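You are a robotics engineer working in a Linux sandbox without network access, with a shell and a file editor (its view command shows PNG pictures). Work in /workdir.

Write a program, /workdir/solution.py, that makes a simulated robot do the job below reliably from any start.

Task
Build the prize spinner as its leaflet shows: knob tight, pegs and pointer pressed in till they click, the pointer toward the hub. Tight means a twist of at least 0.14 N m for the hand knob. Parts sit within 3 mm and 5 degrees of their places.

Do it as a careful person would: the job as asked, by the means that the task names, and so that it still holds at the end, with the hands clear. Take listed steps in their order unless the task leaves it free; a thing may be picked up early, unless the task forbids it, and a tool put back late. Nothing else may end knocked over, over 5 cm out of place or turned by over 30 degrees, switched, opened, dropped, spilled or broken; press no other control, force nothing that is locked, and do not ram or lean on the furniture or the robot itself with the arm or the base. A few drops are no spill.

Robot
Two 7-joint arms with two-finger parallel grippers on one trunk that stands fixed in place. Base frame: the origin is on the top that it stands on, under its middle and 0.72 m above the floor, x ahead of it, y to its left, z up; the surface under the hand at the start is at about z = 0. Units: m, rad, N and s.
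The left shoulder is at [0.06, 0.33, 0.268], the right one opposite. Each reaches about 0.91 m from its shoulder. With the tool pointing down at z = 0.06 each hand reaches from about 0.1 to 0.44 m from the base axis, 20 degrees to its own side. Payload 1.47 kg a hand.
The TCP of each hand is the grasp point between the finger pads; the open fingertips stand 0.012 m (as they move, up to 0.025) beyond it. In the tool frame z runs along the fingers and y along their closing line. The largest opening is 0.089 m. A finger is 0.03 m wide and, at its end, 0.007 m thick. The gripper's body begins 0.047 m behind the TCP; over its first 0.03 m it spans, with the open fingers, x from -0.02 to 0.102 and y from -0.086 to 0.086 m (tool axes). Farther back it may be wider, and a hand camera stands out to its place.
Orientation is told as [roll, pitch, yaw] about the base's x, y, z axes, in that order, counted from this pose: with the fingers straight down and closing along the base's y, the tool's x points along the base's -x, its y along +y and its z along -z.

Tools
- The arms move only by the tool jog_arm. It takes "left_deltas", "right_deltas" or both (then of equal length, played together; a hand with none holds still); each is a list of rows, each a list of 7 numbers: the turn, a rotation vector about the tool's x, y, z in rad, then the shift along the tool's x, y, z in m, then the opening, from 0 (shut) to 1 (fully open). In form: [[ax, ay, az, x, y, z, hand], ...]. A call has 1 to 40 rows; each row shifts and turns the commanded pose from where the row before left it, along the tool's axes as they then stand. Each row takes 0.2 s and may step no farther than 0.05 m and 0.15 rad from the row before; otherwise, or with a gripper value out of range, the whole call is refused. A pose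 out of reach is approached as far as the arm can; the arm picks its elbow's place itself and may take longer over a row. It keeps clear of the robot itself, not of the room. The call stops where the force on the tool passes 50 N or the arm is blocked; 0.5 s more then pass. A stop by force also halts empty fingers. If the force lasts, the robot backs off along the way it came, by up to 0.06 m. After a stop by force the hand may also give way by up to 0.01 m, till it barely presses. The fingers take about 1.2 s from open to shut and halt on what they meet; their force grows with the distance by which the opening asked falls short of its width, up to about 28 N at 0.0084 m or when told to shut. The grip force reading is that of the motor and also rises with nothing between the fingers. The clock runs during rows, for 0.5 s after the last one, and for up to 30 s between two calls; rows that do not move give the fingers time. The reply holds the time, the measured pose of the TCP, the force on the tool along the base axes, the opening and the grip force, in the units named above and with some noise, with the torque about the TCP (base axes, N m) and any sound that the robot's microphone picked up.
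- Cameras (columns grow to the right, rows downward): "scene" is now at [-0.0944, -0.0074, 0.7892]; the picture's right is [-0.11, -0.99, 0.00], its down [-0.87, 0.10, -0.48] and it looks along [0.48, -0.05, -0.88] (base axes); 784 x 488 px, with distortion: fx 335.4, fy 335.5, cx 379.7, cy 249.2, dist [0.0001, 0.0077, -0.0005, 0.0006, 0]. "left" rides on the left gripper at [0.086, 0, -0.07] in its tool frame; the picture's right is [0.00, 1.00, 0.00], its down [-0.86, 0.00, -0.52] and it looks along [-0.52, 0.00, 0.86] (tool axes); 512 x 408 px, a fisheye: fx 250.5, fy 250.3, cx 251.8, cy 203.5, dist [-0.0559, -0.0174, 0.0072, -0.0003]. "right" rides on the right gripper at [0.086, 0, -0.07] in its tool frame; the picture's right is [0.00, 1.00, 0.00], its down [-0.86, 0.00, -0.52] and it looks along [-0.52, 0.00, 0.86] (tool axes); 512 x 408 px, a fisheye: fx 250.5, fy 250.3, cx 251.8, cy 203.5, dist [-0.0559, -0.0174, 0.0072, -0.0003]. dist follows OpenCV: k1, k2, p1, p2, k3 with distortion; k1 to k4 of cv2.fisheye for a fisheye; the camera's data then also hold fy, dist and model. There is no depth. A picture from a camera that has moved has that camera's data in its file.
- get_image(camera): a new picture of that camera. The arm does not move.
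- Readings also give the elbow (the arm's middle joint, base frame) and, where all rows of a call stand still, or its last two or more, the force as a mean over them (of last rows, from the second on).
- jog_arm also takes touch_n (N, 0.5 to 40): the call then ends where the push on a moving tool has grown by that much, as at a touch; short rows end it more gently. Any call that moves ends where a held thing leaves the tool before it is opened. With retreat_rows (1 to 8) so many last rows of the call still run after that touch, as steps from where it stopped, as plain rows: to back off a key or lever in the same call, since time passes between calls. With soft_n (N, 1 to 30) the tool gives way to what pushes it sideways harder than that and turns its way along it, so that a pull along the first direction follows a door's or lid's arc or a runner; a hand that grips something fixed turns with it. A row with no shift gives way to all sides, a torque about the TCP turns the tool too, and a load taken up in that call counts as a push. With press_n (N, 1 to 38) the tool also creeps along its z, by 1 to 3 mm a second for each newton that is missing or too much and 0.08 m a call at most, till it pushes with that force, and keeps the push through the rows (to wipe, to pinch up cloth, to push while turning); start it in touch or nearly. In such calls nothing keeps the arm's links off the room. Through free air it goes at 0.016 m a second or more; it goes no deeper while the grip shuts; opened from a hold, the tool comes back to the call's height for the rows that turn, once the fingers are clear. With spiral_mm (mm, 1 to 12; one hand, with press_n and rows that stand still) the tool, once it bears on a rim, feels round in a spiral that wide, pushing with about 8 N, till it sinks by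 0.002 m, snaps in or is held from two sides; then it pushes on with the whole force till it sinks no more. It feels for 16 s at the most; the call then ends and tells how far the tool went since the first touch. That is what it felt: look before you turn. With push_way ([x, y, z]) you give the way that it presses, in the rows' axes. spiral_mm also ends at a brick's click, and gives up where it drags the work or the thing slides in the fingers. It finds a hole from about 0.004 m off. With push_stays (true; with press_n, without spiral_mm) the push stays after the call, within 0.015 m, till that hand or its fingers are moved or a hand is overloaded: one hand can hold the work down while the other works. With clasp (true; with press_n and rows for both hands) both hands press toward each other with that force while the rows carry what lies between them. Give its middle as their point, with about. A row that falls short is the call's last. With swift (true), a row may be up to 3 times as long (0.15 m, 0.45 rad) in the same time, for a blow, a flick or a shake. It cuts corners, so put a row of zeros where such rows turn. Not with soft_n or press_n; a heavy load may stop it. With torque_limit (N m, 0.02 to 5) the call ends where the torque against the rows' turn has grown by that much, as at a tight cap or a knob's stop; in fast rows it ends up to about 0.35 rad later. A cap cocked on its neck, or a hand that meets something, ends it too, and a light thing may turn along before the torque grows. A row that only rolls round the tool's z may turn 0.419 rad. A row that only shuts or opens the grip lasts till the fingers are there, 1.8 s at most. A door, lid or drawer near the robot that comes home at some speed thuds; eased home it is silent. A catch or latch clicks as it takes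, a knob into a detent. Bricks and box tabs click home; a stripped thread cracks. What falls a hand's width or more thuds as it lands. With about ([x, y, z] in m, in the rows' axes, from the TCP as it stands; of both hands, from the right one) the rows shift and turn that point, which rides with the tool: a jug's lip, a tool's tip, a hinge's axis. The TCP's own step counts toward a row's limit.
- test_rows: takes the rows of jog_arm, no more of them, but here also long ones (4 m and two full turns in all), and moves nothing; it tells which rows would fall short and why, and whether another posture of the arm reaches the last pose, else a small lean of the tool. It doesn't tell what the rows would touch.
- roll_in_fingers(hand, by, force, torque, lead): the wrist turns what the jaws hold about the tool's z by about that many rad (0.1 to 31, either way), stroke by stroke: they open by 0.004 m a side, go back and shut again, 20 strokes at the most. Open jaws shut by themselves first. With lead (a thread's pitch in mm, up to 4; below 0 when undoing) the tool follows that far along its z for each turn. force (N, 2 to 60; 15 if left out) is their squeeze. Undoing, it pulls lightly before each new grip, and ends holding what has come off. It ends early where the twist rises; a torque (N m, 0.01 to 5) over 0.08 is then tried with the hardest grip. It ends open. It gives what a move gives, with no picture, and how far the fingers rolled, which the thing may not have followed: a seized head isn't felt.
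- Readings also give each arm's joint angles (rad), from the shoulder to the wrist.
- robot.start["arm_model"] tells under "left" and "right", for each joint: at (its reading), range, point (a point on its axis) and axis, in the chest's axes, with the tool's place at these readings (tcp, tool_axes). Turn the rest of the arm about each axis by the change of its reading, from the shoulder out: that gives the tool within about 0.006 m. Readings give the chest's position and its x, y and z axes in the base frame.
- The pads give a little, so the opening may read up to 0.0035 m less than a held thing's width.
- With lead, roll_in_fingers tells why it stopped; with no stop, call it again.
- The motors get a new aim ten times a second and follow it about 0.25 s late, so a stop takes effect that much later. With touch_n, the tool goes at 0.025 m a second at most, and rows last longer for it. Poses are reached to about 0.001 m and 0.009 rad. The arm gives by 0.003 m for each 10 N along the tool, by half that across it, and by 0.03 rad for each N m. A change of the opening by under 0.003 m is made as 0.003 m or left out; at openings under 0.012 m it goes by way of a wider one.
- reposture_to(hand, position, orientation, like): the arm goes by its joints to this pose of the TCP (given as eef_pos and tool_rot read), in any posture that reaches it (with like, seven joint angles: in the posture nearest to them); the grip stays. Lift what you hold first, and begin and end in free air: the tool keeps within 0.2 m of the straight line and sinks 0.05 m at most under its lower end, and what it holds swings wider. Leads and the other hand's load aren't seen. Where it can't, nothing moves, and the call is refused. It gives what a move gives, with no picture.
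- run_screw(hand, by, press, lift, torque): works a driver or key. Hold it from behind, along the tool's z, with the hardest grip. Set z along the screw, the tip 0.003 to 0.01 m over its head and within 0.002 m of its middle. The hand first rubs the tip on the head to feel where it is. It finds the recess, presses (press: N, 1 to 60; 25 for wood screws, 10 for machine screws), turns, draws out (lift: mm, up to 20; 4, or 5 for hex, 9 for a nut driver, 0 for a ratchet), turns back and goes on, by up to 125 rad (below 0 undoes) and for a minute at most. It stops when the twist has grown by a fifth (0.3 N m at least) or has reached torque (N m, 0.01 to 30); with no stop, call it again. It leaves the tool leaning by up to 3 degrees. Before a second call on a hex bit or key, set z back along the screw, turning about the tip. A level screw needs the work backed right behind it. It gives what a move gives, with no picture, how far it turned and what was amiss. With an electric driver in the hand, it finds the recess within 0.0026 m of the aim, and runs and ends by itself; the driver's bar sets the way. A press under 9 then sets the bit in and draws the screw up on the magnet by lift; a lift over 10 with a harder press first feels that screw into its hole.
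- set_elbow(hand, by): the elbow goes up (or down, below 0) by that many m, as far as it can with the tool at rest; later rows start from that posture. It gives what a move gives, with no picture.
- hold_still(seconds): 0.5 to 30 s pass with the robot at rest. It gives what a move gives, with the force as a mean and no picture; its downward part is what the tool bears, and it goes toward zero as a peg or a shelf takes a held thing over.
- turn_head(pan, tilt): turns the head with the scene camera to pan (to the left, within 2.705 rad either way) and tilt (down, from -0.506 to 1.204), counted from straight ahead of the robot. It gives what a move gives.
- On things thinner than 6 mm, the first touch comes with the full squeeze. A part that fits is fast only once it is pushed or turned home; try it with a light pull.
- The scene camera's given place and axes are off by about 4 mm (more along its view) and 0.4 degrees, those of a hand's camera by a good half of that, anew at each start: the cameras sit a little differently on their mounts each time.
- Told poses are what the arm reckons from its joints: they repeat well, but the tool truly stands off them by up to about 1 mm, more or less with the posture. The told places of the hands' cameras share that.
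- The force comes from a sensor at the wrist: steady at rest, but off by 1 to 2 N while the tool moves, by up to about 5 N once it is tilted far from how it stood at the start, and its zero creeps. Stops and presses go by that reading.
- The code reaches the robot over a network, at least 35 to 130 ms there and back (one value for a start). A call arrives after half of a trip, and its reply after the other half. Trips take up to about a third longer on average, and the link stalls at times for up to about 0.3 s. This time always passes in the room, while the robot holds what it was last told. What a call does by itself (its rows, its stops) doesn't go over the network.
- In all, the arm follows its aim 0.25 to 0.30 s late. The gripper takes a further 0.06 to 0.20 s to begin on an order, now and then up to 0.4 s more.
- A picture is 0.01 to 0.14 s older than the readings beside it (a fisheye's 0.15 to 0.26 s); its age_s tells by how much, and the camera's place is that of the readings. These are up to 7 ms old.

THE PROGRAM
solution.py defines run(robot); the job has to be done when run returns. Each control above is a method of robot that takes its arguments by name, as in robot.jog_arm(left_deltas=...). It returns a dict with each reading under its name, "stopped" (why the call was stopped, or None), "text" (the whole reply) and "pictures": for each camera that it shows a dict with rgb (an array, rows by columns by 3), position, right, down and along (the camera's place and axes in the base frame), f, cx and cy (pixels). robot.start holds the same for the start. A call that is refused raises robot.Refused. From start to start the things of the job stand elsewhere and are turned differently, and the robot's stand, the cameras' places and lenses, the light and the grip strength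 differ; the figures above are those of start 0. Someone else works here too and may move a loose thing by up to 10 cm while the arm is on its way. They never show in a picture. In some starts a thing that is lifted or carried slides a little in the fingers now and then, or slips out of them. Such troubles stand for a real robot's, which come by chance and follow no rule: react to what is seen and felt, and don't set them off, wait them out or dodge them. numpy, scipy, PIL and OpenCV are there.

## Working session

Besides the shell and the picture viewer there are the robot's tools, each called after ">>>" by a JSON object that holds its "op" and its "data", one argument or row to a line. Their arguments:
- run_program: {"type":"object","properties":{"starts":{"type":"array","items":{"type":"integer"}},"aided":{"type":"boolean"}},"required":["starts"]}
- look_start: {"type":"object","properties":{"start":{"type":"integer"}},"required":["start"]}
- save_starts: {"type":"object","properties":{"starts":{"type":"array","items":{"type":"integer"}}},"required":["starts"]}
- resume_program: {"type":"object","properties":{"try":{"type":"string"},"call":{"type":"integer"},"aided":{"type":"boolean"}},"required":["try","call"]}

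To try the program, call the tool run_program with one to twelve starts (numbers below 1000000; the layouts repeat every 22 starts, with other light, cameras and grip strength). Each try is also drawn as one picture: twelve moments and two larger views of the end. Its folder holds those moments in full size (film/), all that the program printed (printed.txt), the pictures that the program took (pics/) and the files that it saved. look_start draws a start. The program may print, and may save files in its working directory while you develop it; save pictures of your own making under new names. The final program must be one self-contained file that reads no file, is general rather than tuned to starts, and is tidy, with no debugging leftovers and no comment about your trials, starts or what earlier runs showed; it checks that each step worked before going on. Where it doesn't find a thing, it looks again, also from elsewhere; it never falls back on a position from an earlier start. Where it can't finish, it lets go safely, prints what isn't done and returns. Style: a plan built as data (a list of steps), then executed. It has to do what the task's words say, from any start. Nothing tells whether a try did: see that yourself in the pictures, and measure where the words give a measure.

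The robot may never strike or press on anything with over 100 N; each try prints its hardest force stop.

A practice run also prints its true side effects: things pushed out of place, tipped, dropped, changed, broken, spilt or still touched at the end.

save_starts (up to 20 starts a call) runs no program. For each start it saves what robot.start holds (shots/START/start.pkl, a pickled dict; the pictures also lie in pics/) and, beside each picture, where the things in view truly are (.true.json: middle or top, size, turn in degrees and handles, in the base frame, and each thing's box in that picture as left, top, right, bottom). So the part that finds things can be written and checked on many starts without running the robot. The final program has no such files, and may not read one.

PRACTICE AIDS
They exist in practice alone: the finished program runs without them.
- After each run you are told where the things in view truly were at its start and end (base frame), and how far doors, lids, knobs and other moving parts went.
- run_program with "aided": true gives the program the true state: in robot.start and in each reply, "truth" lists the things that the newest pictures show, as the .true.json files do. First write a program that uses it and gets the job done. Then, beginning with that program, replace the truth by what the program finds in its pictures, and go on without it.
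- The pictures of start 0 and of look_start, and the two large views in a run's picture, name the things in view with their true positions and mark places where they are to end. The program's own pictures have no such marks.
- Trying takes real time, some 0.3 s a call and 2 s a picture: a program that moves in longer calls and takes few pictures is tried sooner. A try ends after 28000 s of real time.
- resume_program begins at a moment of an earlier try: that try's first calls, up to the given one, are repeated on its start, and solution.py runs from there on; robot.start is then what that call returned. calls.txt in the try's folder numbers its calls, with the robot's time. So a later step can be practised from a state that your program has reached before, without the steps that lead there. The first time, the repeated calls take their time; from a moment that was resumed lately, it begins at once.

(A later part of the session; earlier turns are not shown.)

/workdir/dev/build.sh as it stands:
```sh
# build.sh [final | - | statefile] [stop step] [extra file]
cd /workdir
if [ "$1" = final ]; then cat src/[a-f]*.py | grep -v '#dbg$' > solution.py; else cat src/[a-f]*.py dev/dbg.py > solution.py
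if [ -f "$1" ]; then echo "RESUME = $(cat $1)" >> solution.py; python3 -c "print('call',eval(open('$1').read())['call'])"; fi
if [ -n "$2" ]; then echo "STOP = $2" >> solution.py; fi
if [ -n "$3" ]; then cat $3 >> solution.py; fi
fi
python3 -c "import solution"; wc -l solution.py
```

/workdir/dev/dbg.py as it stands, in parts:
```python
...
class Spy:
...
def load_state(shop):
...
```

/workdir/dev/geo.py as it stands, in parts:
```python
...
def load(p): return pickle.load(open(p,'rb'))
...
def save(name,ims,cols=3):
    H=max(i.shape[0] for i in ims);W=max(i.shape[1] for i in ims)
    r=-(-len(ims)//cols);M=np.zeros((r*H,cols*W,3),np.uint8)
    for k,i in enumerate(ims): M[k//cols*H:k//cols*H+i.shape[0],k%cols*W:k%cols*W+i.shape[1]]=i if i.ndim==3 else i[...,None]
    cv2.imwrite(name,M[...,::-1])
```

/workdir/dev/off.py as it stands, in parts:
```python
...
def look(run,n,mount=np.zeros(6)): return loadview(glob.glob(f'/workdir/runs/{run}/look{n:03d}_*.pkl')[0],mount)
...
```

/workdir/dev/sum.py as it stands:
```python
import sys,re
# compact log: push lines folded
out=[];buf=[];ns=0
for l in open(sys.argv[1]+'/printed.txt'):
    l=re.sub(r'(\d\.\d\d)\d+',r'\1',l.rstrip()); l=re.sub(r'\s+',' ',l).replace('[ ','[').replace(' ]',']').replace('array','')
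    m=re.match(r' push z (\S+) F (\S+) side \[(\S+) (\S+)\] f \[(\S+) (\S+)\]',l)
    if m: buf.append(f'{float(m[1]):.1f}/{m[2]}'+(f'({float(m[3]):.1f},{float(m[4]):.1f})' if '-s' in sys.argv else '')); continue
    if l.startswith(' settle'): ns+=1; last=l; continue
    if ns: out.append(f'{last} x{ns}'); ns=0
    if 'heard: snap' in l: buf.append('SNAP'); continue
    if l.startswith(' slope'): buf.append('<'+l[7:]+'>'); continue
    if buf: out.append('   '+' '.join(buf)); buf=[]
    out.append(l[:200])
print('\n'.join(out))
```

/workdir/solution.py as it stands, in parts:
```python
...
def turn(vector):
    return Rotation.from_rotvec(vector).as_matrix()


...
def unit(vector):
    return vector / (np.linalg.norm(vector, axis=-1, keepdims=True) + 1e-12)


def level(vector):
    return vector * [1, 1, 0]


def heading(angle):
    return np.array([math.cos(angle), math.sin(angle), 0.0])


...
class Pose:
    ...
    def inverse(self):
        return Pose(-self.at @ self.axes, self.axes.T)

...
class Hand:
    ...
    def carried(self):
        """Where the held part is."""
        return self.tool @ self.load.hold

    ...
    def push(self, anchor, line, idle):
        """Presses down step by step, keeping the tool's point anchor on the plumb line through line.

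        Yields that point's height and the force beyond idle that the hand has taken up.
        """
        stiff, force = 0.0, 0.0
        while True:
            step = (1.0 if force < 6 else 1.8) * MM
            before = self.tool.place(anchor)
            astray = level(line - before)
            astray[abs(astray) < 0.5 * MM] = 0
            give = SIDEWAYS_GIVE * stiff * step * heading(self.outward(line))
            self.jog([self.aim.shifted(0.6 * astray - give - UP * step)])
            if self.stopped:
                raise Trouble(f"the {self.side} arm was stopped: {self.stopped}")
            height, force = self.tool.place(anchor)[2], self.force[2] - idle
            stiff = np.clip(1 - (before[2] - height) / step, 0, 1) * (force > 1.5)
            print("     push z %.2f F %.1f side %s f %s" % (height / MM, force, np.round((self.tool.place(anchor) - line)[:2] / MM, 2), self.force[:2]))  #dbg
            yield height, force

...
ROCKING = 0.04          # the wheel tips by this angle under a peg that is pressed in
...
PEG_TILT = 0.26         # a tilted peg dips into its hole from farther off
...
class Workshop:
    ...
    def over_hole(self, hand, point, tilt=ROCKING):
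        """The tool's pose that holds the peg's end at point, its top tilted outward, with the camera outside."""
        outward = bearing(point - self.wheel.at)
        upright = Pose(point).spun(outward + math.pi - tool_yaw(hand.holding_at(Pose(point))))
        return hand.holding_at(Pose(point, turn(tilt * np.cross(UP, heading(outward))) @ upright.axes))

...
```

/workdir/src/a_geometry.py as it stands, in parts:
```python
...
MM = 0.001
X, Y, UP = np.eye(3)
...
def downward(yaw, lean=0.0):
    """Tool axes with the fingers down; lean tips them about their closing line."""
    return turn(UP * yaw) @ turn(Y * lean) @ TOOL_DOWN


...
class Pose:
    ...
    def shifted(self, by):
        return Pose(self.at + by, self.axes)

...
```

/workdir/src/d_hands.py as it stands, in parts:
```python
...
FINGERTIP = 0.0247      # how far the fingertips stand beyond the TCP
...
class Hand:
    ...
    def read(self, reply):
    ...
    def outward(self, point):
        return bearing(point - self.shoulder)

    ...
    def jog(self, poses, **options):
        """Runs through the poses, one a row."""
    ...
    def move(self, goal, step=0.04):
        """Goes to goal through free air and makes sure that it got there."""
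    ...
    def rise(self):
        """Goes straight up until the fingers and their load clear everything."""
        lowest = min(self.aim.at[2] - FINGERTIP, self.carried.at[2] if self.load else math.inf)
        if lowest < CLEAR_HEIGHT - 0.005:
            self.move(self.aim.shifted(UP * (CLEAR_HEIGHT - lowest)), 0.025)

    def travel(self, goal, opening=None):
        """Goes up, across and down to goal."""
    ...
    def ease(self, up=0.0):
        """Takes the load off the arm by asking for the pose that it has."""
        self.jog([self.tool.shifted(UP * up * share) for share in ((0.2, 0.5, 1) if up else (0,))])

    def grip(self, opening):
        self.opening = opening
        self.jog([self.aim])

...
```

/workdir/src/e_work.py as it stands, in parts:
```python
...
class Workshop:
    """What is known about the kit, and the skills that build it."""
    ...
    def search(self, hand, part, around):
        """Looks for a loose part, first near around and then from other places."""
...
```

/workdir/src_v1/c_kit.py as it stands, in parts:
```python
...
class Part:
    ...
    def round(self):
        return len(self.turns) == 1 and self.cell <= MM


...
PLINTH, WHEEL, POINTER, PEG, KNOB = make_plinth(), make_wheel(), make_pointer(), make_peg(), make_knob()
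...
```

View /workdir/runs/032_start0/film.png

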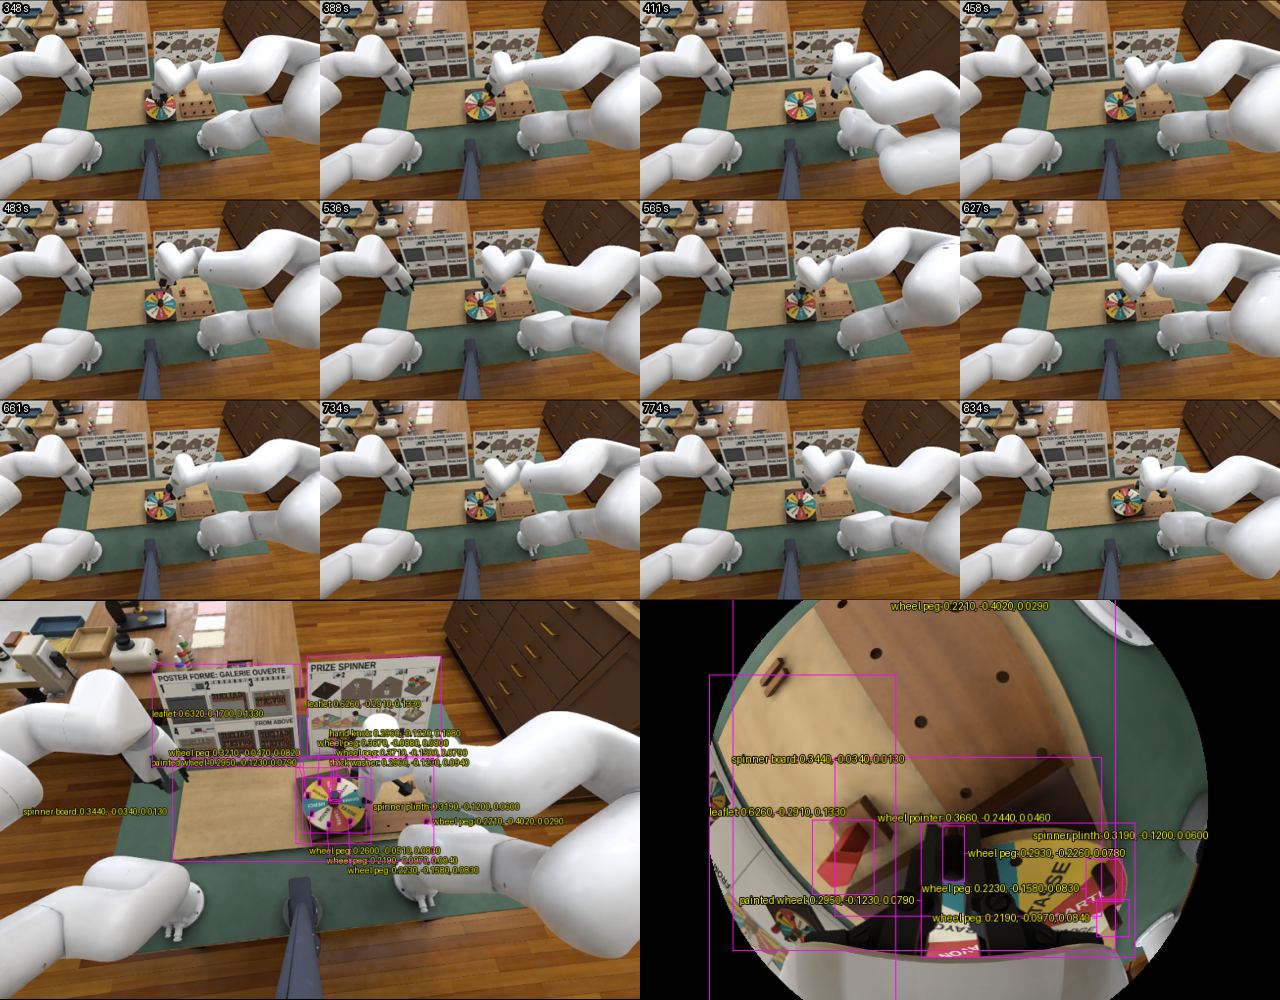

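```bash
cd /workdir && cat > dev/x4.py <<'E'
exec(open('/workdir/dev/off.py').read())
ims=[]
for n in (52,53,54,55):
    v=look('032_start0',n)
    print(n,[(t['name'],np.round(np.array(t['centre'])*1000,1),t.get('tilt')) for t in v.truth if ('peg' in t['name'] and t['centre'][2]>.04) or t['name'] in('wheel',) or 'plinth' in t['name']], v.tool.at)
    ims.append(v.image.astype(np.uint8))
save('p7',ims,2)
E
python3 dev/x4.py; cat dev/geo.py | head -40; python3 dev/sum.py runs/032_start0 | grep -v -e middle -e follow -e ' rim' -e truth | cut -c1-260 | head -90
```

```text
52 [('spinner plinth', array([303., -83.,  55.]), 0), ('wheel peg', array([ 353., -115.,   75.]), 5), ('wheel peg', array([250.,  -7.,  75.]), 0), ('wheel peg', array([311.,  -9.,  75.]), 1), ('wheel peg', array([ 308., -158.,  103.]), 2), ('wheel peg', array([205., -49.,  75.]), 1), ('wheel peg', array([ 204., -110.,   75.]), 1), ('wheel peg', array([353., -53.,  75.]), 0)] [ 0.31 -0.15  0.13]
53 [('spinner plinth', array([308., -84.,  68.]), 10), ('wheel peg', array([ 355., -117.,   97.]), 10), ('wheel peg', array([258.,  -7.,  73.]), 12), ('wheel peg', array([319., -11.,  74.]), 13), ('wheel peg', array([ 308., -157.,  107.]), 3), ('wheel peg', array([211., -46.,  81.]), 13), ('wheel peg', array([ 207., -106.,   94.]), 11), ('wheel peg', array([359., -56.,  84.]), 12)] [ 0.31 -0.15  0.13]
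54 [('spinner plinth', array([ 318., -119.,   60.]), 3), ('wheel peg', array([ 367., -155.,   82.]), 4), ('wheel peg', array([265., -47.,  76.]), 3), ('wheel peg', array([326., -48.,  77.]), 4), ('wheel peg', array([279., -51., 188.]), 19), ('wheel peg', array([220., -88.,  79.]), 4), ('wheel peg', array([ 218., -149.,   82.]), 3), ('wheel peg', array([368., -93.,  79.]), 3)] [ 0.28 -0.05  0.21]
55 [('spinner plinth', array([ 318., -119.,   60.]), 3), ('wheel peg', array([ 367., -155.,   82.]), 4), ('wheel peg', array([265., -47.,  76.]), 3), ('wheel peg', array([326., -48.,  77.]), 4), ('wheel peg', array([ 309., -158.,  105.]), 27), ('wheel peg', array([220., -88.,  79.]), 4), ('wheel peg', array([ 218., -149.,   82.]), 3), ('wheel peg', array([368., -93.,  79.]), 3)] [ 0.31 -0.16  0.13]
import numpy as np, cv2, pickle
def load(p): return pickle.load(open(p,'rb'))
def axes(c):
    M=np.array([c['right'],c['down'],c['along']],float); u,s,vt=np.linalg.svd(M); return u@vt
def project(c,P):
    P=np.asarray(P,float); q=(P-np.array(c['position']))@axes(c).T
    k=c['dist']
    if c['model']=='fisheye':
        r=np.hypot(q[...,0],q[...,1])+1e-12; th=np.arctan2(r,q[...,2]); t2=th*th
        d=th*(1+t2*(k[0]+t2*(k[1]+t2*(k[2]+t2*k[3]))))/r
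        return np.stack([c['f']*q[...,0]*d+c['cx'],c['fy']*q[...,1]*d+c['cy']],-1)
    x=q[...,0]/q[...,2];y=q[...,1]/q[...,2];r2=x*x+y*y;d=1+r2*(k[0]+r2*(k[1]+r2*k[4]))
    return np.stack([c['f']*(x*d+2*k[2]*x*y+k[3]*(r2+2*x*x))+c['cx'],c['fy']*(y*d+k[2]*(r2+2*y*y)+2*k[3]*x*y)+c['cy']],-1)
def ray(c,uv):
    uv=np.asarray(uv,float); x=(uv[...,0]-c['cx'])/c['f'];y=(uv[...,1]-c['cy'])/c['fy'];k=c['dist']
    if c['model']=='fisheye':
        rd=np.hypot(x,y)+1e-12; th=rd.copy()
        for _ in range(30):
            t2=th*th; th=rd/(1+t2*(k[0]+t2*(k[1]+t2*(k[2]+t2*k[3]))))
        v=np.stack([np.sin(th)*x/rd,np.sin(th)*y/rd,np.cos(th)],-1)
    else:
        v=np.stack([x,y,np.ones_like(x)],-1)
    return v@axes(c)
def plane(c,uv,z):
    d=ray(c,uv);p=np.array(c['position']);return p+d*((z-p[2])/d[...,2])[...,None]
def tri(obs):
    A=np.zeros((3,3));b=np.zeros(3)
    for c,uv in obs:
        d=ray(c,uv);d/=np.linalg.norm(d);M=np.eye(3)-np.outer(d,d);A+=M;b+=M@np.array(c['position'])
    return np.linalg.solve(A,b)
def rect(c,org,eu,ev,half,res):
    n=int(half/res); g=np.arange(-n,n+1)*res
    P=np.array(org)+g[None,:,None]*np.array(eu)+g[:,None,None]*np.array(ev)
    uv=project(c,P).astype(np.float32)
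    return cv2.remap(c['rgb'],uv[...,0],uv[...,1],cv2.INTER_CUBIC)
def grid(im,half,res,step=0.005):
    im=im.copy();n=im.shape[0]//2
    for k in range(-int(half/step),int(half/step)+1):
        x=int(round(n+k*step/res)); 
        for a in (0,n,im.shape[0]-1):
== press in peg 1 (call 0, look 0, t 349)
 search peg [(([281.4, -344.9, 14.]), 1.0), (([281.9, -286.5, 14.]), 1.0), (([221.7, -285.9, 14.]), 1.0), (([221.1, -344.1, 14.]), 1.0), (([280.9, -403. , 14.]), 1.0), (([222.2, -227.8, 14.]), 1.0), (
 near peg [(([281.7, -344. , 14.]), 1.0)]
 gripped 0.01 [0.32 -0.16 -0.70]
 centred by 0.33
 hold peg [-0.42 -0. -0.08] [-0. -0.20 0.] sup 0.88 44
 try aim 0.00 at 0.68 0.30 [0.8 -1.1 2.9]
   65.6/5.0 <0.04 depth 3.14>
 hold peg [-0.18 -0. -0.03] [-0. 0.03 -0.] sup 0.82 44
 try aim -0.20 at 0.65 0.56 [0.3 -0.1 3.3]
   65.5/4.6 65.5/5.2 65.3/7.5 <0.11 depth 3.43>
 hold peg [0.07 0. 0.01] [0. 0.12 0.] sup 0.82 44
 try aim -0.30 at -0.37 0.09 [0.5 0.5 1.5]
   65.1/2.4 64.2/3.7 64.0/4.5 63.6/6.2 <0.38 depth 5.06> 63.1/8.0 <0.35 depth 5.56> 61.8/9.1 <0.49 depth 6.86> 60.8/10.4 <0.53 depth 7.86> 59.8/13.0 <0.49 depth 8.85> SNAP 56.2/10.0 55.9/12.8
== press in peg 2 (call 49, look 8, t 407)
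 near peg [(([282. , -286.1, 14.]), 1.0)]
 gripped 0.01 [0.52 0.60 0.59]
 centred by 0.14
 hold peg [-0.49 0. -0.1] [-0. -0.52 0.] sup 0.87 41
 try aim -0.30 at 0.07 -0.24 [0.9 -0.6 1.7]
   65.4/2.2 65.3/4.3 65.2/6.2 <0.05 depth 3.53>
 hold peg [0.16 -0. 0.03] [0. 0.62 -0.] sup 0.88 41
 try aim -0.40 at -0.03 0.81 [0.3 0.3 0.6]
   65.2/2.6 65.0/5.2 <0.11 depth 3.75> 65.0/7.4 <0.04 depth 3.64>
 hold peg [0.75 -0. 0.15] [0. 2.50 0.] sup 0.85 43
 try aim -0.60 at -0.09 0.69 [0.2 -0.1 0.7]
   65.5/2.2 65.2/4.7 <0.11 depth 3.51> 64.8/6.6 <0.16 depth 3.91>
 hold peg [0.20 -0. 0.03] [0. 0.94 0.] sup 0.82 43
 try aim -0.70 at -0.50 0.11 [0.8 0. 1.9]
   65.2/3.3 65.0/5.1 <0.06 depth 3.65>
 hold peg [-0.29 0. -0.04] [-0. -0.64 -0.] sup 0.79 43
 try aim -0.70 at -0.63 0.54 [0.5 -0.3 0.2]
   65.0/0.7 64.5/1.4 63.7/2.9 63.5/3.9 63.2/5.3 <0.25 depth 5.52> 62.7/7.2 <0.25 depth 6.02> 61.6/8.3 <0.39 depth 7.12> 61.1/9.6 <0.39 depth 7.62> SNAP 57.7/6.2 57.1/8.9
== press in peg 3 (call 115, look 17, t 482)
 near peg [(([222.3, -285.5, 14.]), 1.0)]
 gripped 0.01 [-0.24 0.64 0.59]
 centred by -0.38
 hold peg [0.54 0.00 0.10] [-0. -1.29 -0.] sup 0.66 41
 try aim -0.70 at -0.82 0.27 [0. 1. 3.4]
   65.8/4.5 65.7/4.5 65.2/6.8 <0.24 depth 3.45> 64.8/8.9 <0.24 depth 3.95> 63.4/9.1 <0.45 depth 5.25> 63.0/11.6 <0.37 depth 5.75> SNAP 59.0/8.7 58.8/10.9
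== press in peg 4 (call 144, look 22, t 519)
 near peg [(([222.1, -343.8, 14.]), 1.0)]
 gripped 0.01 [-0.27 0.18 0.49]
 centred by 0.14
 hold peg [-0.29 0. -0.06] [0. 0.03 -0.] sup 0.82 44
 try aim -0.70 at -0.34 0.78 [0.7 -1.1 3.]
   65.5/4.8 <0.04 depth 3.20>
 hold peg [0.36 -0. 0.07] [0. 1.26 -0.] sup 0.78 45
 try aim -0.80 at -0.46 0.10 [-0.1 1.6 1.8]
   64.8/2.8 64.0/4.1 63.9/5.3 <0.39 depth 4.77> 63.3/7.0 <0.37 depth 5.37> 62.8/9.3 <0.32 depth 5.86> 61.7/10.3 <0.42 depth 6.96> 60.8/12.4 <0.42 depth 7.87> SNAP 57.3/8.0 56.8/10.9
== press in peg 5 (call 181, look 28, t 566)
 near peg [(([281.2, -402.1, 14.]), 1.0)]
 gripped 0.01 [-0.26 -0.52 0.19]
 centred by 0.53
 hold peg [-0.46 -0.00 -0.09] [-0. -0.15 -0.] sup 0.77 42
 try aim -0.80 at -1.15 0.97 [-0.2 0.1 3.4]
   65.3/5.0 65.2/7.0 <0.21 depth 3.46> 65.2/9.1 <0.13 depth 3.46>
 hold peg [0.14 0. 0.03] [0. 0.54 -0.] sup 0.78 42
 try aim -0.70 at -0.24 0.85 [0.3 -0.1 6.3]
   67.3/8.7 <-0.00 depth 1.40>
 hold peg [-0.23 -0.00 -0.04] [-0. -2.08 0.] sup 0.73 41
 try aim -0.80 at -0.09 0.62 [-0.3 0.2 5.6]
   67.2/7.5 67.0/11.6 <0.06 depth 1.69>
 hold peg [-1.25 -0.00 -0.29] [0. -4.58 0.] sup 0.77 41
 try aim -0.80 at -0.36 0.91 [0.6 -0.2 0.8]
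   65.1/3.4 64.9/5.4 <0.07 depth 3.81>
 hold peg [0.39 0.00 0.12] [-0. 0.90 -0.] sup 0.77 41
 try aim -0.80 at -0.57 0.75 [0.5 -0.7 1.1]
   64.5/2.0 63.7/3.5 63.4/5.0 <0.33 depth 5.29> 63.1/5.4 <0.38 depth 5.59> 62.7/6.9 <0.34 depth 5.98> 61.7/7.8 <0.47 depth 7.00> 60.7/10.4 <0.44 depth 7.99> 57.8/7.6 <1.26 depth 10.90> SNAP 56.5/8.8 56.1/11.8
== press in peg 6 (call 244, look 37, t 643)
 near peg [(([222.8, -227.6, 14.]), 1.0)]
 gripped 0.01 [0.44 0.60 0.59]
 centred by 0.20
 hold peg [-0.42 -0. -0.08] [-0. 0.10 0.] sup 0.80 45
 try aim -0.80 at -1.00 0.16 [0.4 -0.6 2.5]
   65.7/3.1 65.5/4.9 <0.08 depth 3.15>
 hold peg [0.11 0. 0.02] [-0. 0.68 0.] sup 0.81 43
 try aim -0.80 at -0.74 0.43 [0.5 -0.8 1.1]
   65.7/2.7 65.3/5.0 <0.16 depth 3.39> 65.2/6.9 <0.11 depth 3.49>
 hold peg [-0.02 -0. -0.00] [0. 0.25 -0.] sup 0.79 43
 try aim -0.80 at -0.68 0.75 [1. -0.9 2.7]
   65.3/3.5 65.2/5.5 <0.07 depth 3.49>
 hold peg [0.17 0. 0.03] [-0. 0.48 0.] sup 0.69 43
 try aim -0.80 at -0.26 0.85 [0.3 0.2 0.3]
   65.6/2.7 65.4/5.0 <0.09 depth 3.31>
 hold peg [0.05 0. 0.01] [-0. 0.45 -0.] sup 0.78 43
 try aim -0.90 at -0.73 0.04 [0.3 0.7 0.2]
   65.5/1.5 65.4/4.5 65.4/4.4 65.2/6.1 <0.07 depth 3.53>
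 hold peg [-0.10 -0. -0.01] [-0. -0.14 -0.] sup 0.86 43
 try aim -0.90 at -1.29 0.31 [0.2 0. 0.6]Traceback (most recent call last):
  File "/workdir/dev/x4.py", line 7, in <module>
    save('p7',ims,2)
    ~~~~^^^^^^^^^^^^
  File "/workdir/dev/geo.py", line 47, in save
    cv2.imwrite(name,M[...,::-1])
    ~~~~~~~~~~~^^^^^^^^^^^^^^^^^^
cv2.error: OpenCV(4.12.0) /io/opencv/modules/imgcodecs/src/loadsave.cpp:1051: error: (-2:Unspecified error) could not find a writer for the specified extension in function 'imwrite_'
```

```bash
cd /workdir && grep -n "" runs/032_start0/calls.txt | sed -n '1,3p;505,540p' | cut -c1-170; sed -n 40,60p dev/geo.py; grep -l "release" runs/02[1-9]*/printed.txt runs/03*/printed.txt
```

```text
1:1 3.0 s jog_arm
2:2 3.3 s get_image
3:3 4.9 s jog_arm
505:505 754.4 s get_image
506:506 757.3 s jog_arm
507:507 758.5 s jog_arm
508:508 759.6 s jog_arm
509:509 760.1 s get_image
510:510 763.3 s jog_arm
511:511 764.5 s jog_arm
512:512 765.0 s get_image
513:513 766.2 s jog_arm
514:514 768.6 s jog_arm
515:515 770.2 s jog_arm
516:516 770.6 s get_image
517:517 772.2 s jog_arm
518:518 774.2 s jog_arm
519:519 775.2 s jog_arm
520:520 775.6 s get_image
521:521 776.7 s jog_arm
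522:522 777.9 s jog_arm
523:523 780.6 s jog_arm
524:524 781.4 s jog_arm
525:525 782.2 s jog_arm
526:526 782.9 s jog_arm
527:527 783.7 s jog_arm
528:528 784.5 s jog_arm
529:529 785.2 s jog_arm
530:530 786.0 s jog_arm
531:531 786.7 s jog_arm
532:532 787.5 s jog_arm
533:533 788.2 s jog_arm
534:534 789.0 s jog_arm
535:535 789.8 s jog_arm
536:536 790.5 s jog_arm
537:537 791.3 s jog_arm
538:538 792.4 s jog_arm
539:539 793.2 s jog_arm
540:540 794.0 s jog_arm
        for a in (0,n,im.shape[0]-1):
            cv2.line(im,(x,a-4),(x,a+4),(0,255,0),1);cv2.line(im,(a-4,x),(a+4,x),(0,255,0),1)
    return im
def save(name,ims,cols=3):
    H=max(i.shape[0] for i in ims);W=max(i.shape[1] for i in ims)
    r=-(-len(ims)//cols);M=np.zeros((r*H,cols*W,3),np.uint8)
    for k,i in enumerate(ims): M[k//cols*H:k//cols*H+i.shape[0],k%cols*W:k%cols*W+i.shape[1]]=i if i.ndim==3 else i[...,None]
    cv2.imwrite(name,M[...,::-1])
runs/026_start0/printed.txt
```

```bash
cd /workdir && grep -n -i -B12 -A12 "release" runs/026_start0/printed.txt | cut -c1-200 | head -60
cat > dev/exp_head.py <<'E'
import numpy as np, time, pickle
from scipy.spatial.transform import Rotation as R
TD=np.diag([-1.,1,-1])
class E:
    def __init__(s,robot): s.r=robot; s.rep=robot.start; s.open=0.; s.n=0; s.show('start')
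    @property
    def A(s): return R.from_euler('xyz',s.rep['right_tool_rot']).as_matrix()@TD
    @property
    def z(s): return s.rep['right_eef_pos'][2]*1000
    @property
    def F(s): return s.rep['right_ft_force'][2]
    def show(s,tag):
        ex=[l[:80] for l in s.rep['text'].split('\n') if l.startswith(('heard','stopped'))]
        print(tag,np.round(np.array(s.rep['right_eef_pos'])*1000,1),s.rep['right_ft_force'],'w',s.rep['right_width'],s.rep['right_grip_force'],*ex)
    def rows(s,rows,tag='',**o):
        A=s.A; out=[]
        for r in rows:
            r=np.r_[r,np.zeros(6-len(r))]
            out.append([*map(float,np.r_[r[3:]@A,r[:3]/1000@A]),s.open])
        s.rep=s.r.jog_arm(right_deltas=out,**o); s.show(tag)
    def up(s,mm,**o): s.rows([[0,0,mm]],'up %.1f'%mm,**o)
    def look(s):
        time.sleep(.4); rep=s.r.get_image(camera='right'); pickle.dump((rep['pictures']['right'],{k:v for k,v in s.rep.items() if k not in('pictures','truth')},rep.get('truth')),open('look%03d_right.pkl'%s.n,'wb')); s.n+=1
        p=np.array(s.rep['right_eef_pos'])
        print('   truth',[(t['name'],np.round(np.array(t['centre'])*1000).tolist(),t.get('tilt')) for t in rep.get('truth',[]) if 'plinth' in t['name'] or ('peg' in t['name'] and np.linalg.norm(np.array(t['centre'][:2])-p[:2])<.03)])
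E
cat dev/exp_head.py > solution.py; cat >> solution.py <<'E'
def run(robot):
    e=E(robot); e.look()
    for i in range(14):
        e.up(1.)
        if i in (4,7): e.look()
        if e.F<-2.5: break
    e.look()
    e.open=0.0135/0.0888; e.up(0); e.look()
    e.open=0.02/0.0888; e.up(0); e.look()
E
```

```text
206-     push z 63.98 F 3.7 side [ 0.15 -0.12] f [0.3 0. ]
207-     push z 63.68 F 4.5 side [-0.19 -0.29] f [0.7 0.4]
208-     push z 63.28 F 6.7 side [0.51 0.21] f [ 0.5 -0.7]
209-     push z 62.59 F 8.9 side [ 0.01 -0.03] f [ 1.5 -1.2]
210-TRIAL 15 1 0.7 2 0 | r 0.3 t 0.3 z -1.7 f -2.1 | r -0.2 t 0.7 f -0.9 | 3.5/1.6 3.9/2.5 4.7/3.7 5.0/4.5 5.4/6.7 6.1/8.9 HIT [277.9 -82. ] 2
211-   middle 0.30956832810113966
212-TRUTH pressed [([0.312, -0.155, 0.078], 3)]
213-TRIAL ease [ 0.0349  0.4434 -4.7145] [0.4 0.1 1.6]
214-TRIAL ease [ 0.0349  0.2434 -3.6145] [ 0.3 -0.1  0.8]
215-TRIAL ease [-0.0651  0.3434 -2.4145] [ 0.3 -0.2  0.5]
216-   ~ 218 jog_arm ['heard: thud']
217-   middle None
218:TRUTH released []
219-   middle None
220-TRUTH risen []
221-   follow [277.9736 -81.8404  59.7988] yaw 2.57 tilt 0.05 sup 0.93 71
222-     push z 99.70 F 0.0 side [-0.68 -0.64] f [ 0.5 -0.1]
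223-     push z 98.90 F -0.3 side [0.52 0.36] f [0.1 0.2]
224-     push z 98.00 F 0.1 side [-0.58  0.66] f [0.  0.1]
225-     push z 96.70 F -0.2 side [-0.48 -0.64] f [0.3 0.2]
226-     push z 95.50 F -0.3 side [-0.38 -0.54] f [0.2 0.6]
227-     push z 94.50 F -0.2 side [0.98 0.34] f [0.  0.3]
228-     push z 93.30 F -0.1 side [-0.08  0.26] f [0.2 0.3]
229-     push z 92.00 F -0.1 side [-0.28  0.36] f [0.2 0.1]
230-     push z 91.40 F -0.2 side [ 0.52 -0.44] f [0.7 0.6]
```

>>> {"op": "resume_program", "data": {
  "try": "032_start0",
  "call": 530,
  "aided": true
}}

```text
start 0: the program ran to its end; ended at 789 s after 22 calls; force stops 0; side effects: none; picture: runs/033_start0/film.png
truly, at the start (base frame, m): spinner plinth middle [0.304, -0.084, 0.055], turned -91.0 degrees; axle collar middle [0.233, 0.322, 0.019], turned -91.0 degrees; thrust bearing middle [0.232, 0.247, 0.017], turned -91.0 degrees; thick washer middle [0.366, -0.402, 0.022], turned -91.0 degrees; painted wheel middle [0.405, 0.268, 0.026], turned -91.0 degrees; wheel peg middle [0.222, -0.228, 0.029], turned -1.0 degrees; wheel peg middle [0.222, -0.286, 0.029], turned -1.0 degrees; wheel peg middle [0.221, -0.344, 0.029], turned -1.0 degrees; wheel peg middle [0.221, -0.402, 0.029], turned -1.0 degrees; wheel peg middle [0.282, -0.228, 0.029], turned -1.0 degrees; wheel peg middle [0.282, -0.286, 0.029], turned -1.0 degrees; wheel peg middle [0.281, -0.344, 0.029], turned -1.0 degrees; wheel peg middle [0.281, -0.402, 0.029], turned -1.0 degrees; hand knob middle [0.367, -0.324, 0.023], turned -1.0 degrees; wheel pointer middle [0.366, -0.244, 0.046], turned -91.0 degrees; spinner board middle [0.344, -0.034, 0.013], turned -91.0 degrees
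truly, at the end (base frame, m): spinner plinth middle [0.303, -0.083, 0.055], turned -91.0 degrees; thick washer middle [0.279, -0.082, 0.088], turned -10.0 degrees; painted wheel middle [0.279, -0.082, 0.072], turned 44.0 degrees; wheel peg middle [0.222, -0.228, 0.029], turned -1.0 degrees; wheel peg middle [0.352, -0.114, 0.075], turned 109.0 degrees; wheel peg middle [0.225, -0.276, 0.028], turned 28.0 degrees; wheel peg middle [0.221, -0.402, 0.029], turned -1.0 degrees; wheel peg middle [0.282, -0.228, 0.029], turned -1.0 degrees; wheel peg middle [0.354, -0.053, 0.075], turned 156.0 degrees; wheel peg middle [0.311, -0.008, 0.075], turned -154.0 degrees; wheel peg middle [0.281, -0.402, 0.029], turned -1.0 degrees; hand knob middle [0.278, -0.082, 0.102], turned 98.0 degrees; wheel pointer middle [0.366, -0.244, 0.046], turned -91.0 degrees; leaflet middle [0.632, 0.17, 0.133], turned -90.0 degrees; spinner board middle [0.344, -0.034, 0.013], turned -91.0 degrees; leaflet middle [0.626, -0.291, 0.133], turned -92.0 degrees
start [ 254.  -330.3  247. ] [0.7, -0.1, 0.2] w 0.0 22.6
   truth [('spinner plinth', [303.0, -83.0, 55.0], 0)]
up 1.0 [ 254.4 -330.3  248.3] [0.7, 0.4, 0.0] w 0.0 22.2
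up 1.0 [ 254.2 -330.3  249.2] [0.9, 0.3, -0.2] w 0.0 22.6
up 1.0 [ 254.4 -330.4  250.2] [0.7, 0.2, -0.3] w 0.0 22.8
up 1.0 [ 254.4 -330.4  251.1] [0.8, 0.3, -0.3] w 0.0 22.3
up 1.0 [ 254.2 -330.5  252.1] [0.8, 0.6, -0.1] w 0.0 22.5
   truth [('spinner plinth', [303.0, -83.0, 55.0], 0)]
up 1.0 [ 254.4 -330.4  253.2] [0.7, 0.7, -0.1] w 0.0 23.0
up 1.0 [ 254.5 -330.1  254.3] [0.7, 0.3, 0.2] w 0.0 21.7
up 1.0 [ 254.1 -330.2  255.2] [0.7, 0.7, -0.2] w 0.0 23.0
   truth [('spinner plinth', [303.0, -83.0, 55.0], 0)]
up 1.0 [ 254.1 -330.2  255.1] [0.8, 0.7, -0.2] w 0.0 22.9
up 1.0 [ 254.4 -330.2  256.1] [0.7, 0.7, -0.2] w 0.0 22.8
up 1.0 [ 254.3 -330.4  257.8] [0.7, 0.4, -0.2] w 0.0 22.2
up 1.0 [ 254.3 -330.5  258.7] [0.6, 0.2, -0.1] w 0.0 22.9
up 1.0 [ 254.1 -330.4  259.7] [0.6, 0.6, 0.1] w 0.0 22.9
up 1.0 [ 254.2 -330.5  260.7] [1.1, 0.5, 0.1] w 0.0 22.6
   truth [('spinner plinth', [303.0, -83.0, 55.0], 0)]
up 0.0 [ 254.2 -330.5  260.6] [1.1, 0.4, 0.1] w 0.0139 0.0
   truth [('spinner plinth', [303.0, -83.0, 55.0], 0)]
up 0.0 [ 254.2 -330.   260.5] [0.9, 0.4, 0.0] w 0.0199 0.1
   truth [('spinner plinth', [303.0, -83.0, 55.0], 0)]
```

```bash
cd /workdir && for d in runs/019_start*; do echo $d $(grep -i -m3 -E "grip|force" $d/printed.txt | cut -c1-150 | tr '\n' '|'); done; python3 - <<'E'
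import pickle,glob
for f in sorted(glob.glob('runs/032_start0/look0[0-2]*.pkl'))[:14]:
    p,r,t=pickle.load(open(f,'rb')); print(f[-20:],r['right_width'],r['right_grip_force'],r['right_ft_force'])
E
```

```text
runs/019_start0
runs/019_start1
runs/019_start10
runs/019_start11
runs/019_start2
runs/019_start3
runs/019_start4
runs/019_start5
runs/019_start6
runs/019_start7
runs/019_start8
runs/019_start9
t0/look000_right.pkl 0.0888 0.0 [0.1, -0.1, -0.3]
t0/look001_right.pkl 0.0379 0.0 [0.3, 0.5, 0.3]
t0/look002_right.pkl 0.012 27.6 [0.2, 0.5, 0.1]
t0/look003_right.pkl 0.012 27.7 [0.4, 0.5, 0.6]
t0/look004_right.pkl 0.012 28.0 [0.3, 0.4, 0.4]
t0/look005_right.pkl 0.012 28.0 [0.7, 0.2, 0.6]
t0/look006_right.pkl 0.0124 0.0 [0.0, 0.5, 0.6]
t0/look007_right.pkl 0.0256 0.0 [0.0, -0.4, 0.0]
t0/look008_right.pkl 0.0376 0.0 [0.9, 0.3, 0.5]
t0/look009_right.pkl 0.0115 27.6 [0.3, 0.1, 0.0]
t0/look010_right.pkl 0.0115 27.7 [0.8, -0.1, -0.1]
t0/look011_right.pkl 0.0115 27.7 [0.5, 0.1, 0.3]
t0/look012_right.pkl 0.0115 27.9 [0.7, -0.4, 0.2]
t0/look013_right.pkl 0.0115 27.5 [-0.1, 0.1, 0.7]
```

```bash
cd /workdir && python3 - <<'E'
import pickle,glob
for d in sorted(glob.glob('runs/019_start*')):
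    out=[]
    for f in sorted(glob.glob(d+'/*.pkl')):
        try:
            x=pickle.load(open(f,'rb')); r=x[1]
            for s in ('left','right'):
                if r[s+'_grip_force']>5: out.append((s[0],r[s+'_width'],r[s+'_grip_force']))
        except Exception as e: pass
    print(d,out[:6])
E
cat dev/st0_8.txt | cut -c1-600
```

```text
runs/019_start0 []
runs/019_start1 []
runs/019_start10 []
runs/019_start11 []
runs/019_start2 []
runs/019_start3 []
runs/019_start4 []
runs/019_start5 []
runs/019_start6 []
runs/019_start7 []
runs/019_start8 []
runs/019_start9 []
{'number': 8, 'call': 160, 'plinth': ([0.2784, -0.0829, 0.0367], [[0.9999020016006562, 0.013999542671148512, 0.0], [-0.013999542671148512, 0.9999020016006562, -0.0], [-0.0, 0.0, 1.0]]), 'wheel': ([0.2784, -0.0829, 0.0597], [[0.9998380043739526, 0.01799902801574628, 0.0], [-0.01799902801574628, 0.9998380043739526, -0.0], [-0.0, 0.0, 0.9999999999999999]]), 'stack': ['collar', 'bearing', 'wheel', 'washer', 'knob'], 'pegged': [], 'sighted': {}, 'other': {'height_error': 0.0007}, 'hands': {'right': {'mount': [0.0017878, 0.0005258000000000001, -0.000236, 0.0003944444109507185, 0.0023858650874762485,
```

```bash
cd /workdir && cat > dev/e_fric.py <<'E'
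def run(robot):
    robot = Spy(robot); shop = Workshop(robot); load_state(shop); hand = shop.hands['right']
    shop.search(hand, PEG, np.array([0.3,-0.3,0]))
    pegs = shop.sighted['peg']
    def grab(pose, lean, height, dx=0.):
        axes = downward(hand.outward(pose.at)+0.6, lean)
        g = Pose(pose.at + UP*(height+5*MM) - axes[:,2]*(FINGERTIP-5*MM) + axes[:,0]*dx, axes)
        hand.travel(g.shifted(UP*0.03), 0.03); hand.move(g); hand.grip(0.0)
        return g
    def tr(g): return '%.1f/%.1f'%((g.at[2]-hand.tool.at[2])/MM, hand.force[2])
    for pose,(lean,height,dx,mode) in zip(pegs,[(0,.021,0,'slow'),(.2,.021,0,'slow'),(0,.021,0,'fast'),(0,.021,0,'touch'),(0,.015,0,'slow'),(0,.021,.008,'slow'),(0,.021,0,'roll'),(0,.021,0,'creep')]):
        g = grab(pose, lean, height, dx); out=[tr(g), 'w %.1f f %.1f'%(hand.width/MM, robot.last['right_grip_force'])]
        if mode=='roll':
            hand.grip(0.002); out.append('w %.1f f %.1f'%(hand.width/MM, robot.last['right_grip_force']))
        if mode in('slow','roll'):
            for i in range(13):
                hand.jog([hand.aim.shifted(-UP*1.3*MM)]); out.append(tr(g))
                if hand.force[2]>24: break
        if mode=='fast':
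            for i in range(3):
                hand.jog([hand.aim.shifted(-UP*5*MM)]); out.append(tr(g))
        if mode=='touch':
            for n in (14,16,18,22):
                hand.jog([hand.aim.shifted(-UP*3*MM*k) for k in (1,2,3)],touch_n=n); out.append(tr(g)+' '+str(hand.stopped)[:90]); hand.ease()
        if mode=='creep':
            hand.jog([hand.aim.shifted(-UP*5*MM)]); out.append(tr(g))
            for i in range(3):
                hand.jog([hand.aim]*10); out.append(tr(g))
            hand.jog([hand.aim.shifted(-UP*2*MM)]); out.append(tr(g))
            for i in range(3):
                hand.jog([hand.aim]*10); out.append(tr(g))
        print('EXP',lean,height,dx,mode,' '.join(out), 'w %.1f f %.1f'%(hand.width/MM, robot.last['right_grip_force']))
        hand.ease(); hand.grip(0.03); hand.rise()
E
sh dev/build.sh dev/st0_8.txt 99 dev/e_fric.py
```

```text
call 160
1341 solution.py
```

>>> {"op": "resume_program", "data": {
  "try": "020_start0",
  "call": 160
}}

```text
start 0: the program crashed; ended at 396 s after 46 calls; force stops 0; side effects: none; picture: runs/034_start0/film.png
truly, at the start (base frame, m): spinner plinth middle [0.304, -0.084, 0.055], turned -91.0 degrees; axle collar middle [0.233, 0.322, 0.019], turned -91.0 degrees; thrust bearing middle [0.232, 0.247, 0.017], turned -91.0 degrees; thick washer middle [0.366, -0.402, 0.022], turned -91.0 degrees; painted wheel middle [0.405, 0.268, 0.026], turned -91.0 degrees; wheel peg middle [0.222, -0.228, 0.029], turned -1.0 degrees; wheel peg middle [0.222, -0.286, 0.029], turned -1.0 degrees; wheel peg middle [0.221, -0.344, 0.029], turned -1.0 degrees; wheel peg middle [0.221, -0.402, 0.029], turned -1.0 degrees; wheel peg middle [0.282, -0.228, 0.029], turned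 -1.0 degrees; wheel peg middle [0.282, -0.286, 0.029], turned -1.0 degrees; wheel peg middle [0.281, -0.344, 0.029], turned -1.0 degrees; wheel peg middle [0.281, -0.402, 0.029], turned -1.0 degrees; hand knob middle [0.367, -0.324, 0.023], turned -1.0 degrees; wheel pointer middle [0.366, -0.244, 0.046], turned -91.0 degrees; spinner board middle [0.344, -0.034, 0.013], turned -91.0 degrees
truly, at the end (base frame, m): spinner plinth middle [0.303, -0.083, 0.055], turned -91.0 degrees; thick washer middle [0.279, -0.082, 0.088], turned -143.0 degrees; painted wheel middle [0.278, -0.082, 0.072], turned -91.0 degrees; wheel peg middle [0.223, -0.228, 0.029], turned -1.0 degrees; wheel peg middle [0.223, -0.286, 0.029], turned 4.0 degrees; wheel peg middle [0.222, -0.344, 0.029], turned -1.0 degrees; wheel peg middle [0.221, -0.402, 0.029], turned -1.0 degrees; wheel peg middle [0.283, -0.229, 0.029], turned -1.0 degrees; wheel peg middle [0.282, -0.287, 0.029], turned -1.0 degrees; wheel peg middle [0.282, -0.345, 0.029], turned -1.0 degrees; wheel peg middle [0.281, -0.402, 0.029], turned -1.0 degrees; hand knob middle [0.278, -0.082, 0.102], turned 98.0 degrees; wheel pointer middle [0.366, -0.244, 0.046], turned -91.0 degrees; spinner board middle [0.344, -0.034, 0.013], turned -91.0 degrees; leaflet middle [0.632, 0.17, 0.133], turned -90.0 degrees; leaflet middle [0.626, -0.291, 0.133], turned -92.0 degrees
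   middle None
  search peg [(array([ 281.3, -344.8,   14. ]), 1.0), (array([ 221.6, -286. ,   14. ]), 1.0), (array([ 221.1, -344.3,   14. ]), 1.0), (array([ 281.9, -286.6,   14. ]), 1.0), (array([ 280.8, -403. ,   14. ]), 1.0), (array([ 222. , -227.9,   14. ]), 1.0), (array([ 282.2, -228.4,   14. ]), 1.0)]
EXP 0 0.021 0 slow 0.2/0.0 w 12.0 f 27.7 0.2/4.0 0.3/6.8 0.3/9.8 1.5/11.9 2.3/11.3 3.1/12.2 4.3/12.3 6.1/12.9 6.9/13.2 8.4/13.5 9.6/14.0 10.6/14.6 11.4/14.6 w 12.0 f 27.9
EXP 0.2 0.021 0 slow -0.4/0.5 w 11.5 f 27.7 -0.1/3.2 -0.1/6.8 0.3/11.9 1.3/12.0 2.3/12.4 3.0/12.5 4.9/12.7 6.2/12.9 7.2/13.9 8.5/14.6 8.9/16.0 9.7/17.4 9.8/22.6 w 11.5 f 27.7
   ~ 44 jog_arm ['right hand out of reach, approached as far as the arm can: row 3 (row 3: joint 4, 7 at its end (1 is at the shoulder); short by 0.013 m and 0.0 rad)']
   resync right [ 2.6205 -0.2205 12.4   ] [0.0061 0.0034 0.0034]
   ~ 45 jog_arm ['right hand out of reach, approached as far as the arm can: row 1 (row 1: joint 4, 7 at its end (1 is at the shoulder); short by 0.011 m and 0.017 rad)']
   resync right [ 2.8205 -0.6205 10.6   ] [0.0016 0.0032 0.0034]
   ~ 46 jog_arm ['right hand out of reach, approached as far as the arm can: row 1 (row 1: joint 4, 7 at its end (1 is at the shoulder); short by 0.01 m and 0.0 rad)']
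   resync right [ 2.7205 -0.7205  9.5   ] [0.0016 0.0032 0.0034]
Traceback (most recent call last):
  File "solution.py", line 1320, in run
    g = grab(pose, lean, height, dx); out=[tr(g), 'w %.1f f %.1f'%(hand.width/MM, robot.last['right_grip_force'])]
  File "solution.py", line 1316, in grab
    hand.travel(g.shifted(UP*0.03), 0.03); hand.move(g); hand.grip(0.0)
    ~~~~~~~~~~~^^^^^^^^^^^^^^^^^^^^^^^^^^
  File "solution.py", line 661, in travel
    self.move(goal, 0.03)
    ~~~~~~~~~^^^^^^^^^^^^
  File "solution.py", line 638, in move
    raise Trouble(f"the {self.side} hand cannot reach {np.round(goal.at, 3)}")
<run_path>.Trouble: the right hand cannot reach [ 0.221 -0.344  0.09 ]
```

```bash
cd /workdir && cat > dev/e_snap.py <<'E'
def try_hole(self, hand, mouth):
    outward = unit(level(mouth - self.wheel.at)); along = np.cross(UP, outward)
    target = mouth + along * (-0.4*MM)
    def pose(tilt, out, height):
        return self.over_hole(hand, target + (outward * out + UP * height) * MM, tilt)
    hand.move(pose(PEG_TILT, -1.5, 3), 0.01)
    idle = hand.force[2]
    hand.jog([pose(PEG_TILT, -1.5, height) for height in (1.5, 0, -1.2)])
    offset = (hand.carried.at - mouth) @ along
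    hand.jog([pose(PEG_TILT, out, -2) for out in (-1.5, -0.9, -0.3, 0.3, 0.9, 0.9)]
             + [pose(tilt, out, height) for tilt, out, height in np.linspace([PEG_TILT, 0.9, -2], [ROCKING, 0.3, -3.6], 6)[1:]])
    log=[]
    def rec(tag=''):
        log.append('%s%.1f/%.1f%s'%(tag,(mouth[2]-hand.carried.at[2])/MM,hand.force[2]-idle,' SNAP' if hand.clicked else ''))
        state['clicked'] |= hand.clicked
        return hand.force[2]-idle
    state={'clicked':False}
    depths, forces = [mouth[2] - hand.carried.at[2]], [hand.force[2] - idle]; rec()
    hit=False
    for height, force in hand.push(hand.load.hold.at, target + outward * 0.3 * MM, idle):
        rec(); depths.append(mouth[2] - height); forces.append(max(force, forces[-1]))
        firm = max(2.5, forces[0])
        if force > firm + 2:
            softness = (depths[-1] - np.interp(firm, forces, depths)) / (force - firm)
            if softness < (0.2 if force > 6 else 0.1) * MM: break
            if force > 6: hit=True; break
    print('TRY %.2f'%(offset/MM), 'HIT' if hit else 'miss', ' '.join(log)); log.clear()
    if not hit: return False
    def step(mm,tag=''):
        hand.jog([hand.aim.shifted(-UP*mm*MM - 0.15*mm*MM*heading(hand.outward(mouth)))]); return rec(tag)
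    def to(F):
        for i in range(12):
            if step(0.8)>F or state['clicked']: break
    def about(vs,tag):
        p=Pose(hand.carried.at+UP*2*MM); arm=p.inverse()@hand.aim
        hand.jog([Pose(p.at,turn(v))@arm for v in vs]); rec(tag+':')
    k=len(self.pegged)
    if k in (0,4):
        for n in range(2):
            to(9.5); log.append('| up')
            for i in range(12):
                if state['clicked'] or step(-0.8)<1.0: break
            log.append('| down')
    if k in (1,5):
        to(8.5)
        for n in range(3):
            if not state['clicked']: about([UP*a for a in (.1,.2,.1,0,-.1,-.2,-.1,0)],'spin'); step(0.8)
    if k in (2,6):
        to(8.5)
        for ax,nm in ((along,'rad'),(outward,'tan')):
            for a in (.04,-.04,-.04,.04):
                if not state['clicked']: about([ax*a/2,ax*a],nm+'%+.2f'%a)
    if k in (3,7):
        to(8.5)
        for n in range(3):
            if not state['clicked']: hand.jog([hand.aim]*10); rec('wait:')
    for i in range(14):
        if state['clicked'] or step(0.8)>16: break
    print('EXP',k,' '.join(log))
    if not state['clicked']:
        log.clear()
        for i in range(25):
            if step(-1)<-2.5: break
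        print('PULL',' '.join(log)); 
    return state['clicked']
Workshop.try_hole = try_hole
E
sh dev/build.sh dev/st0_8.txt 16 dev/e_snap.py; sed -i 's/^            print("     push z/            0 and print("     push z/' solution.py
```

```text
call 160
1374 solution.py
```

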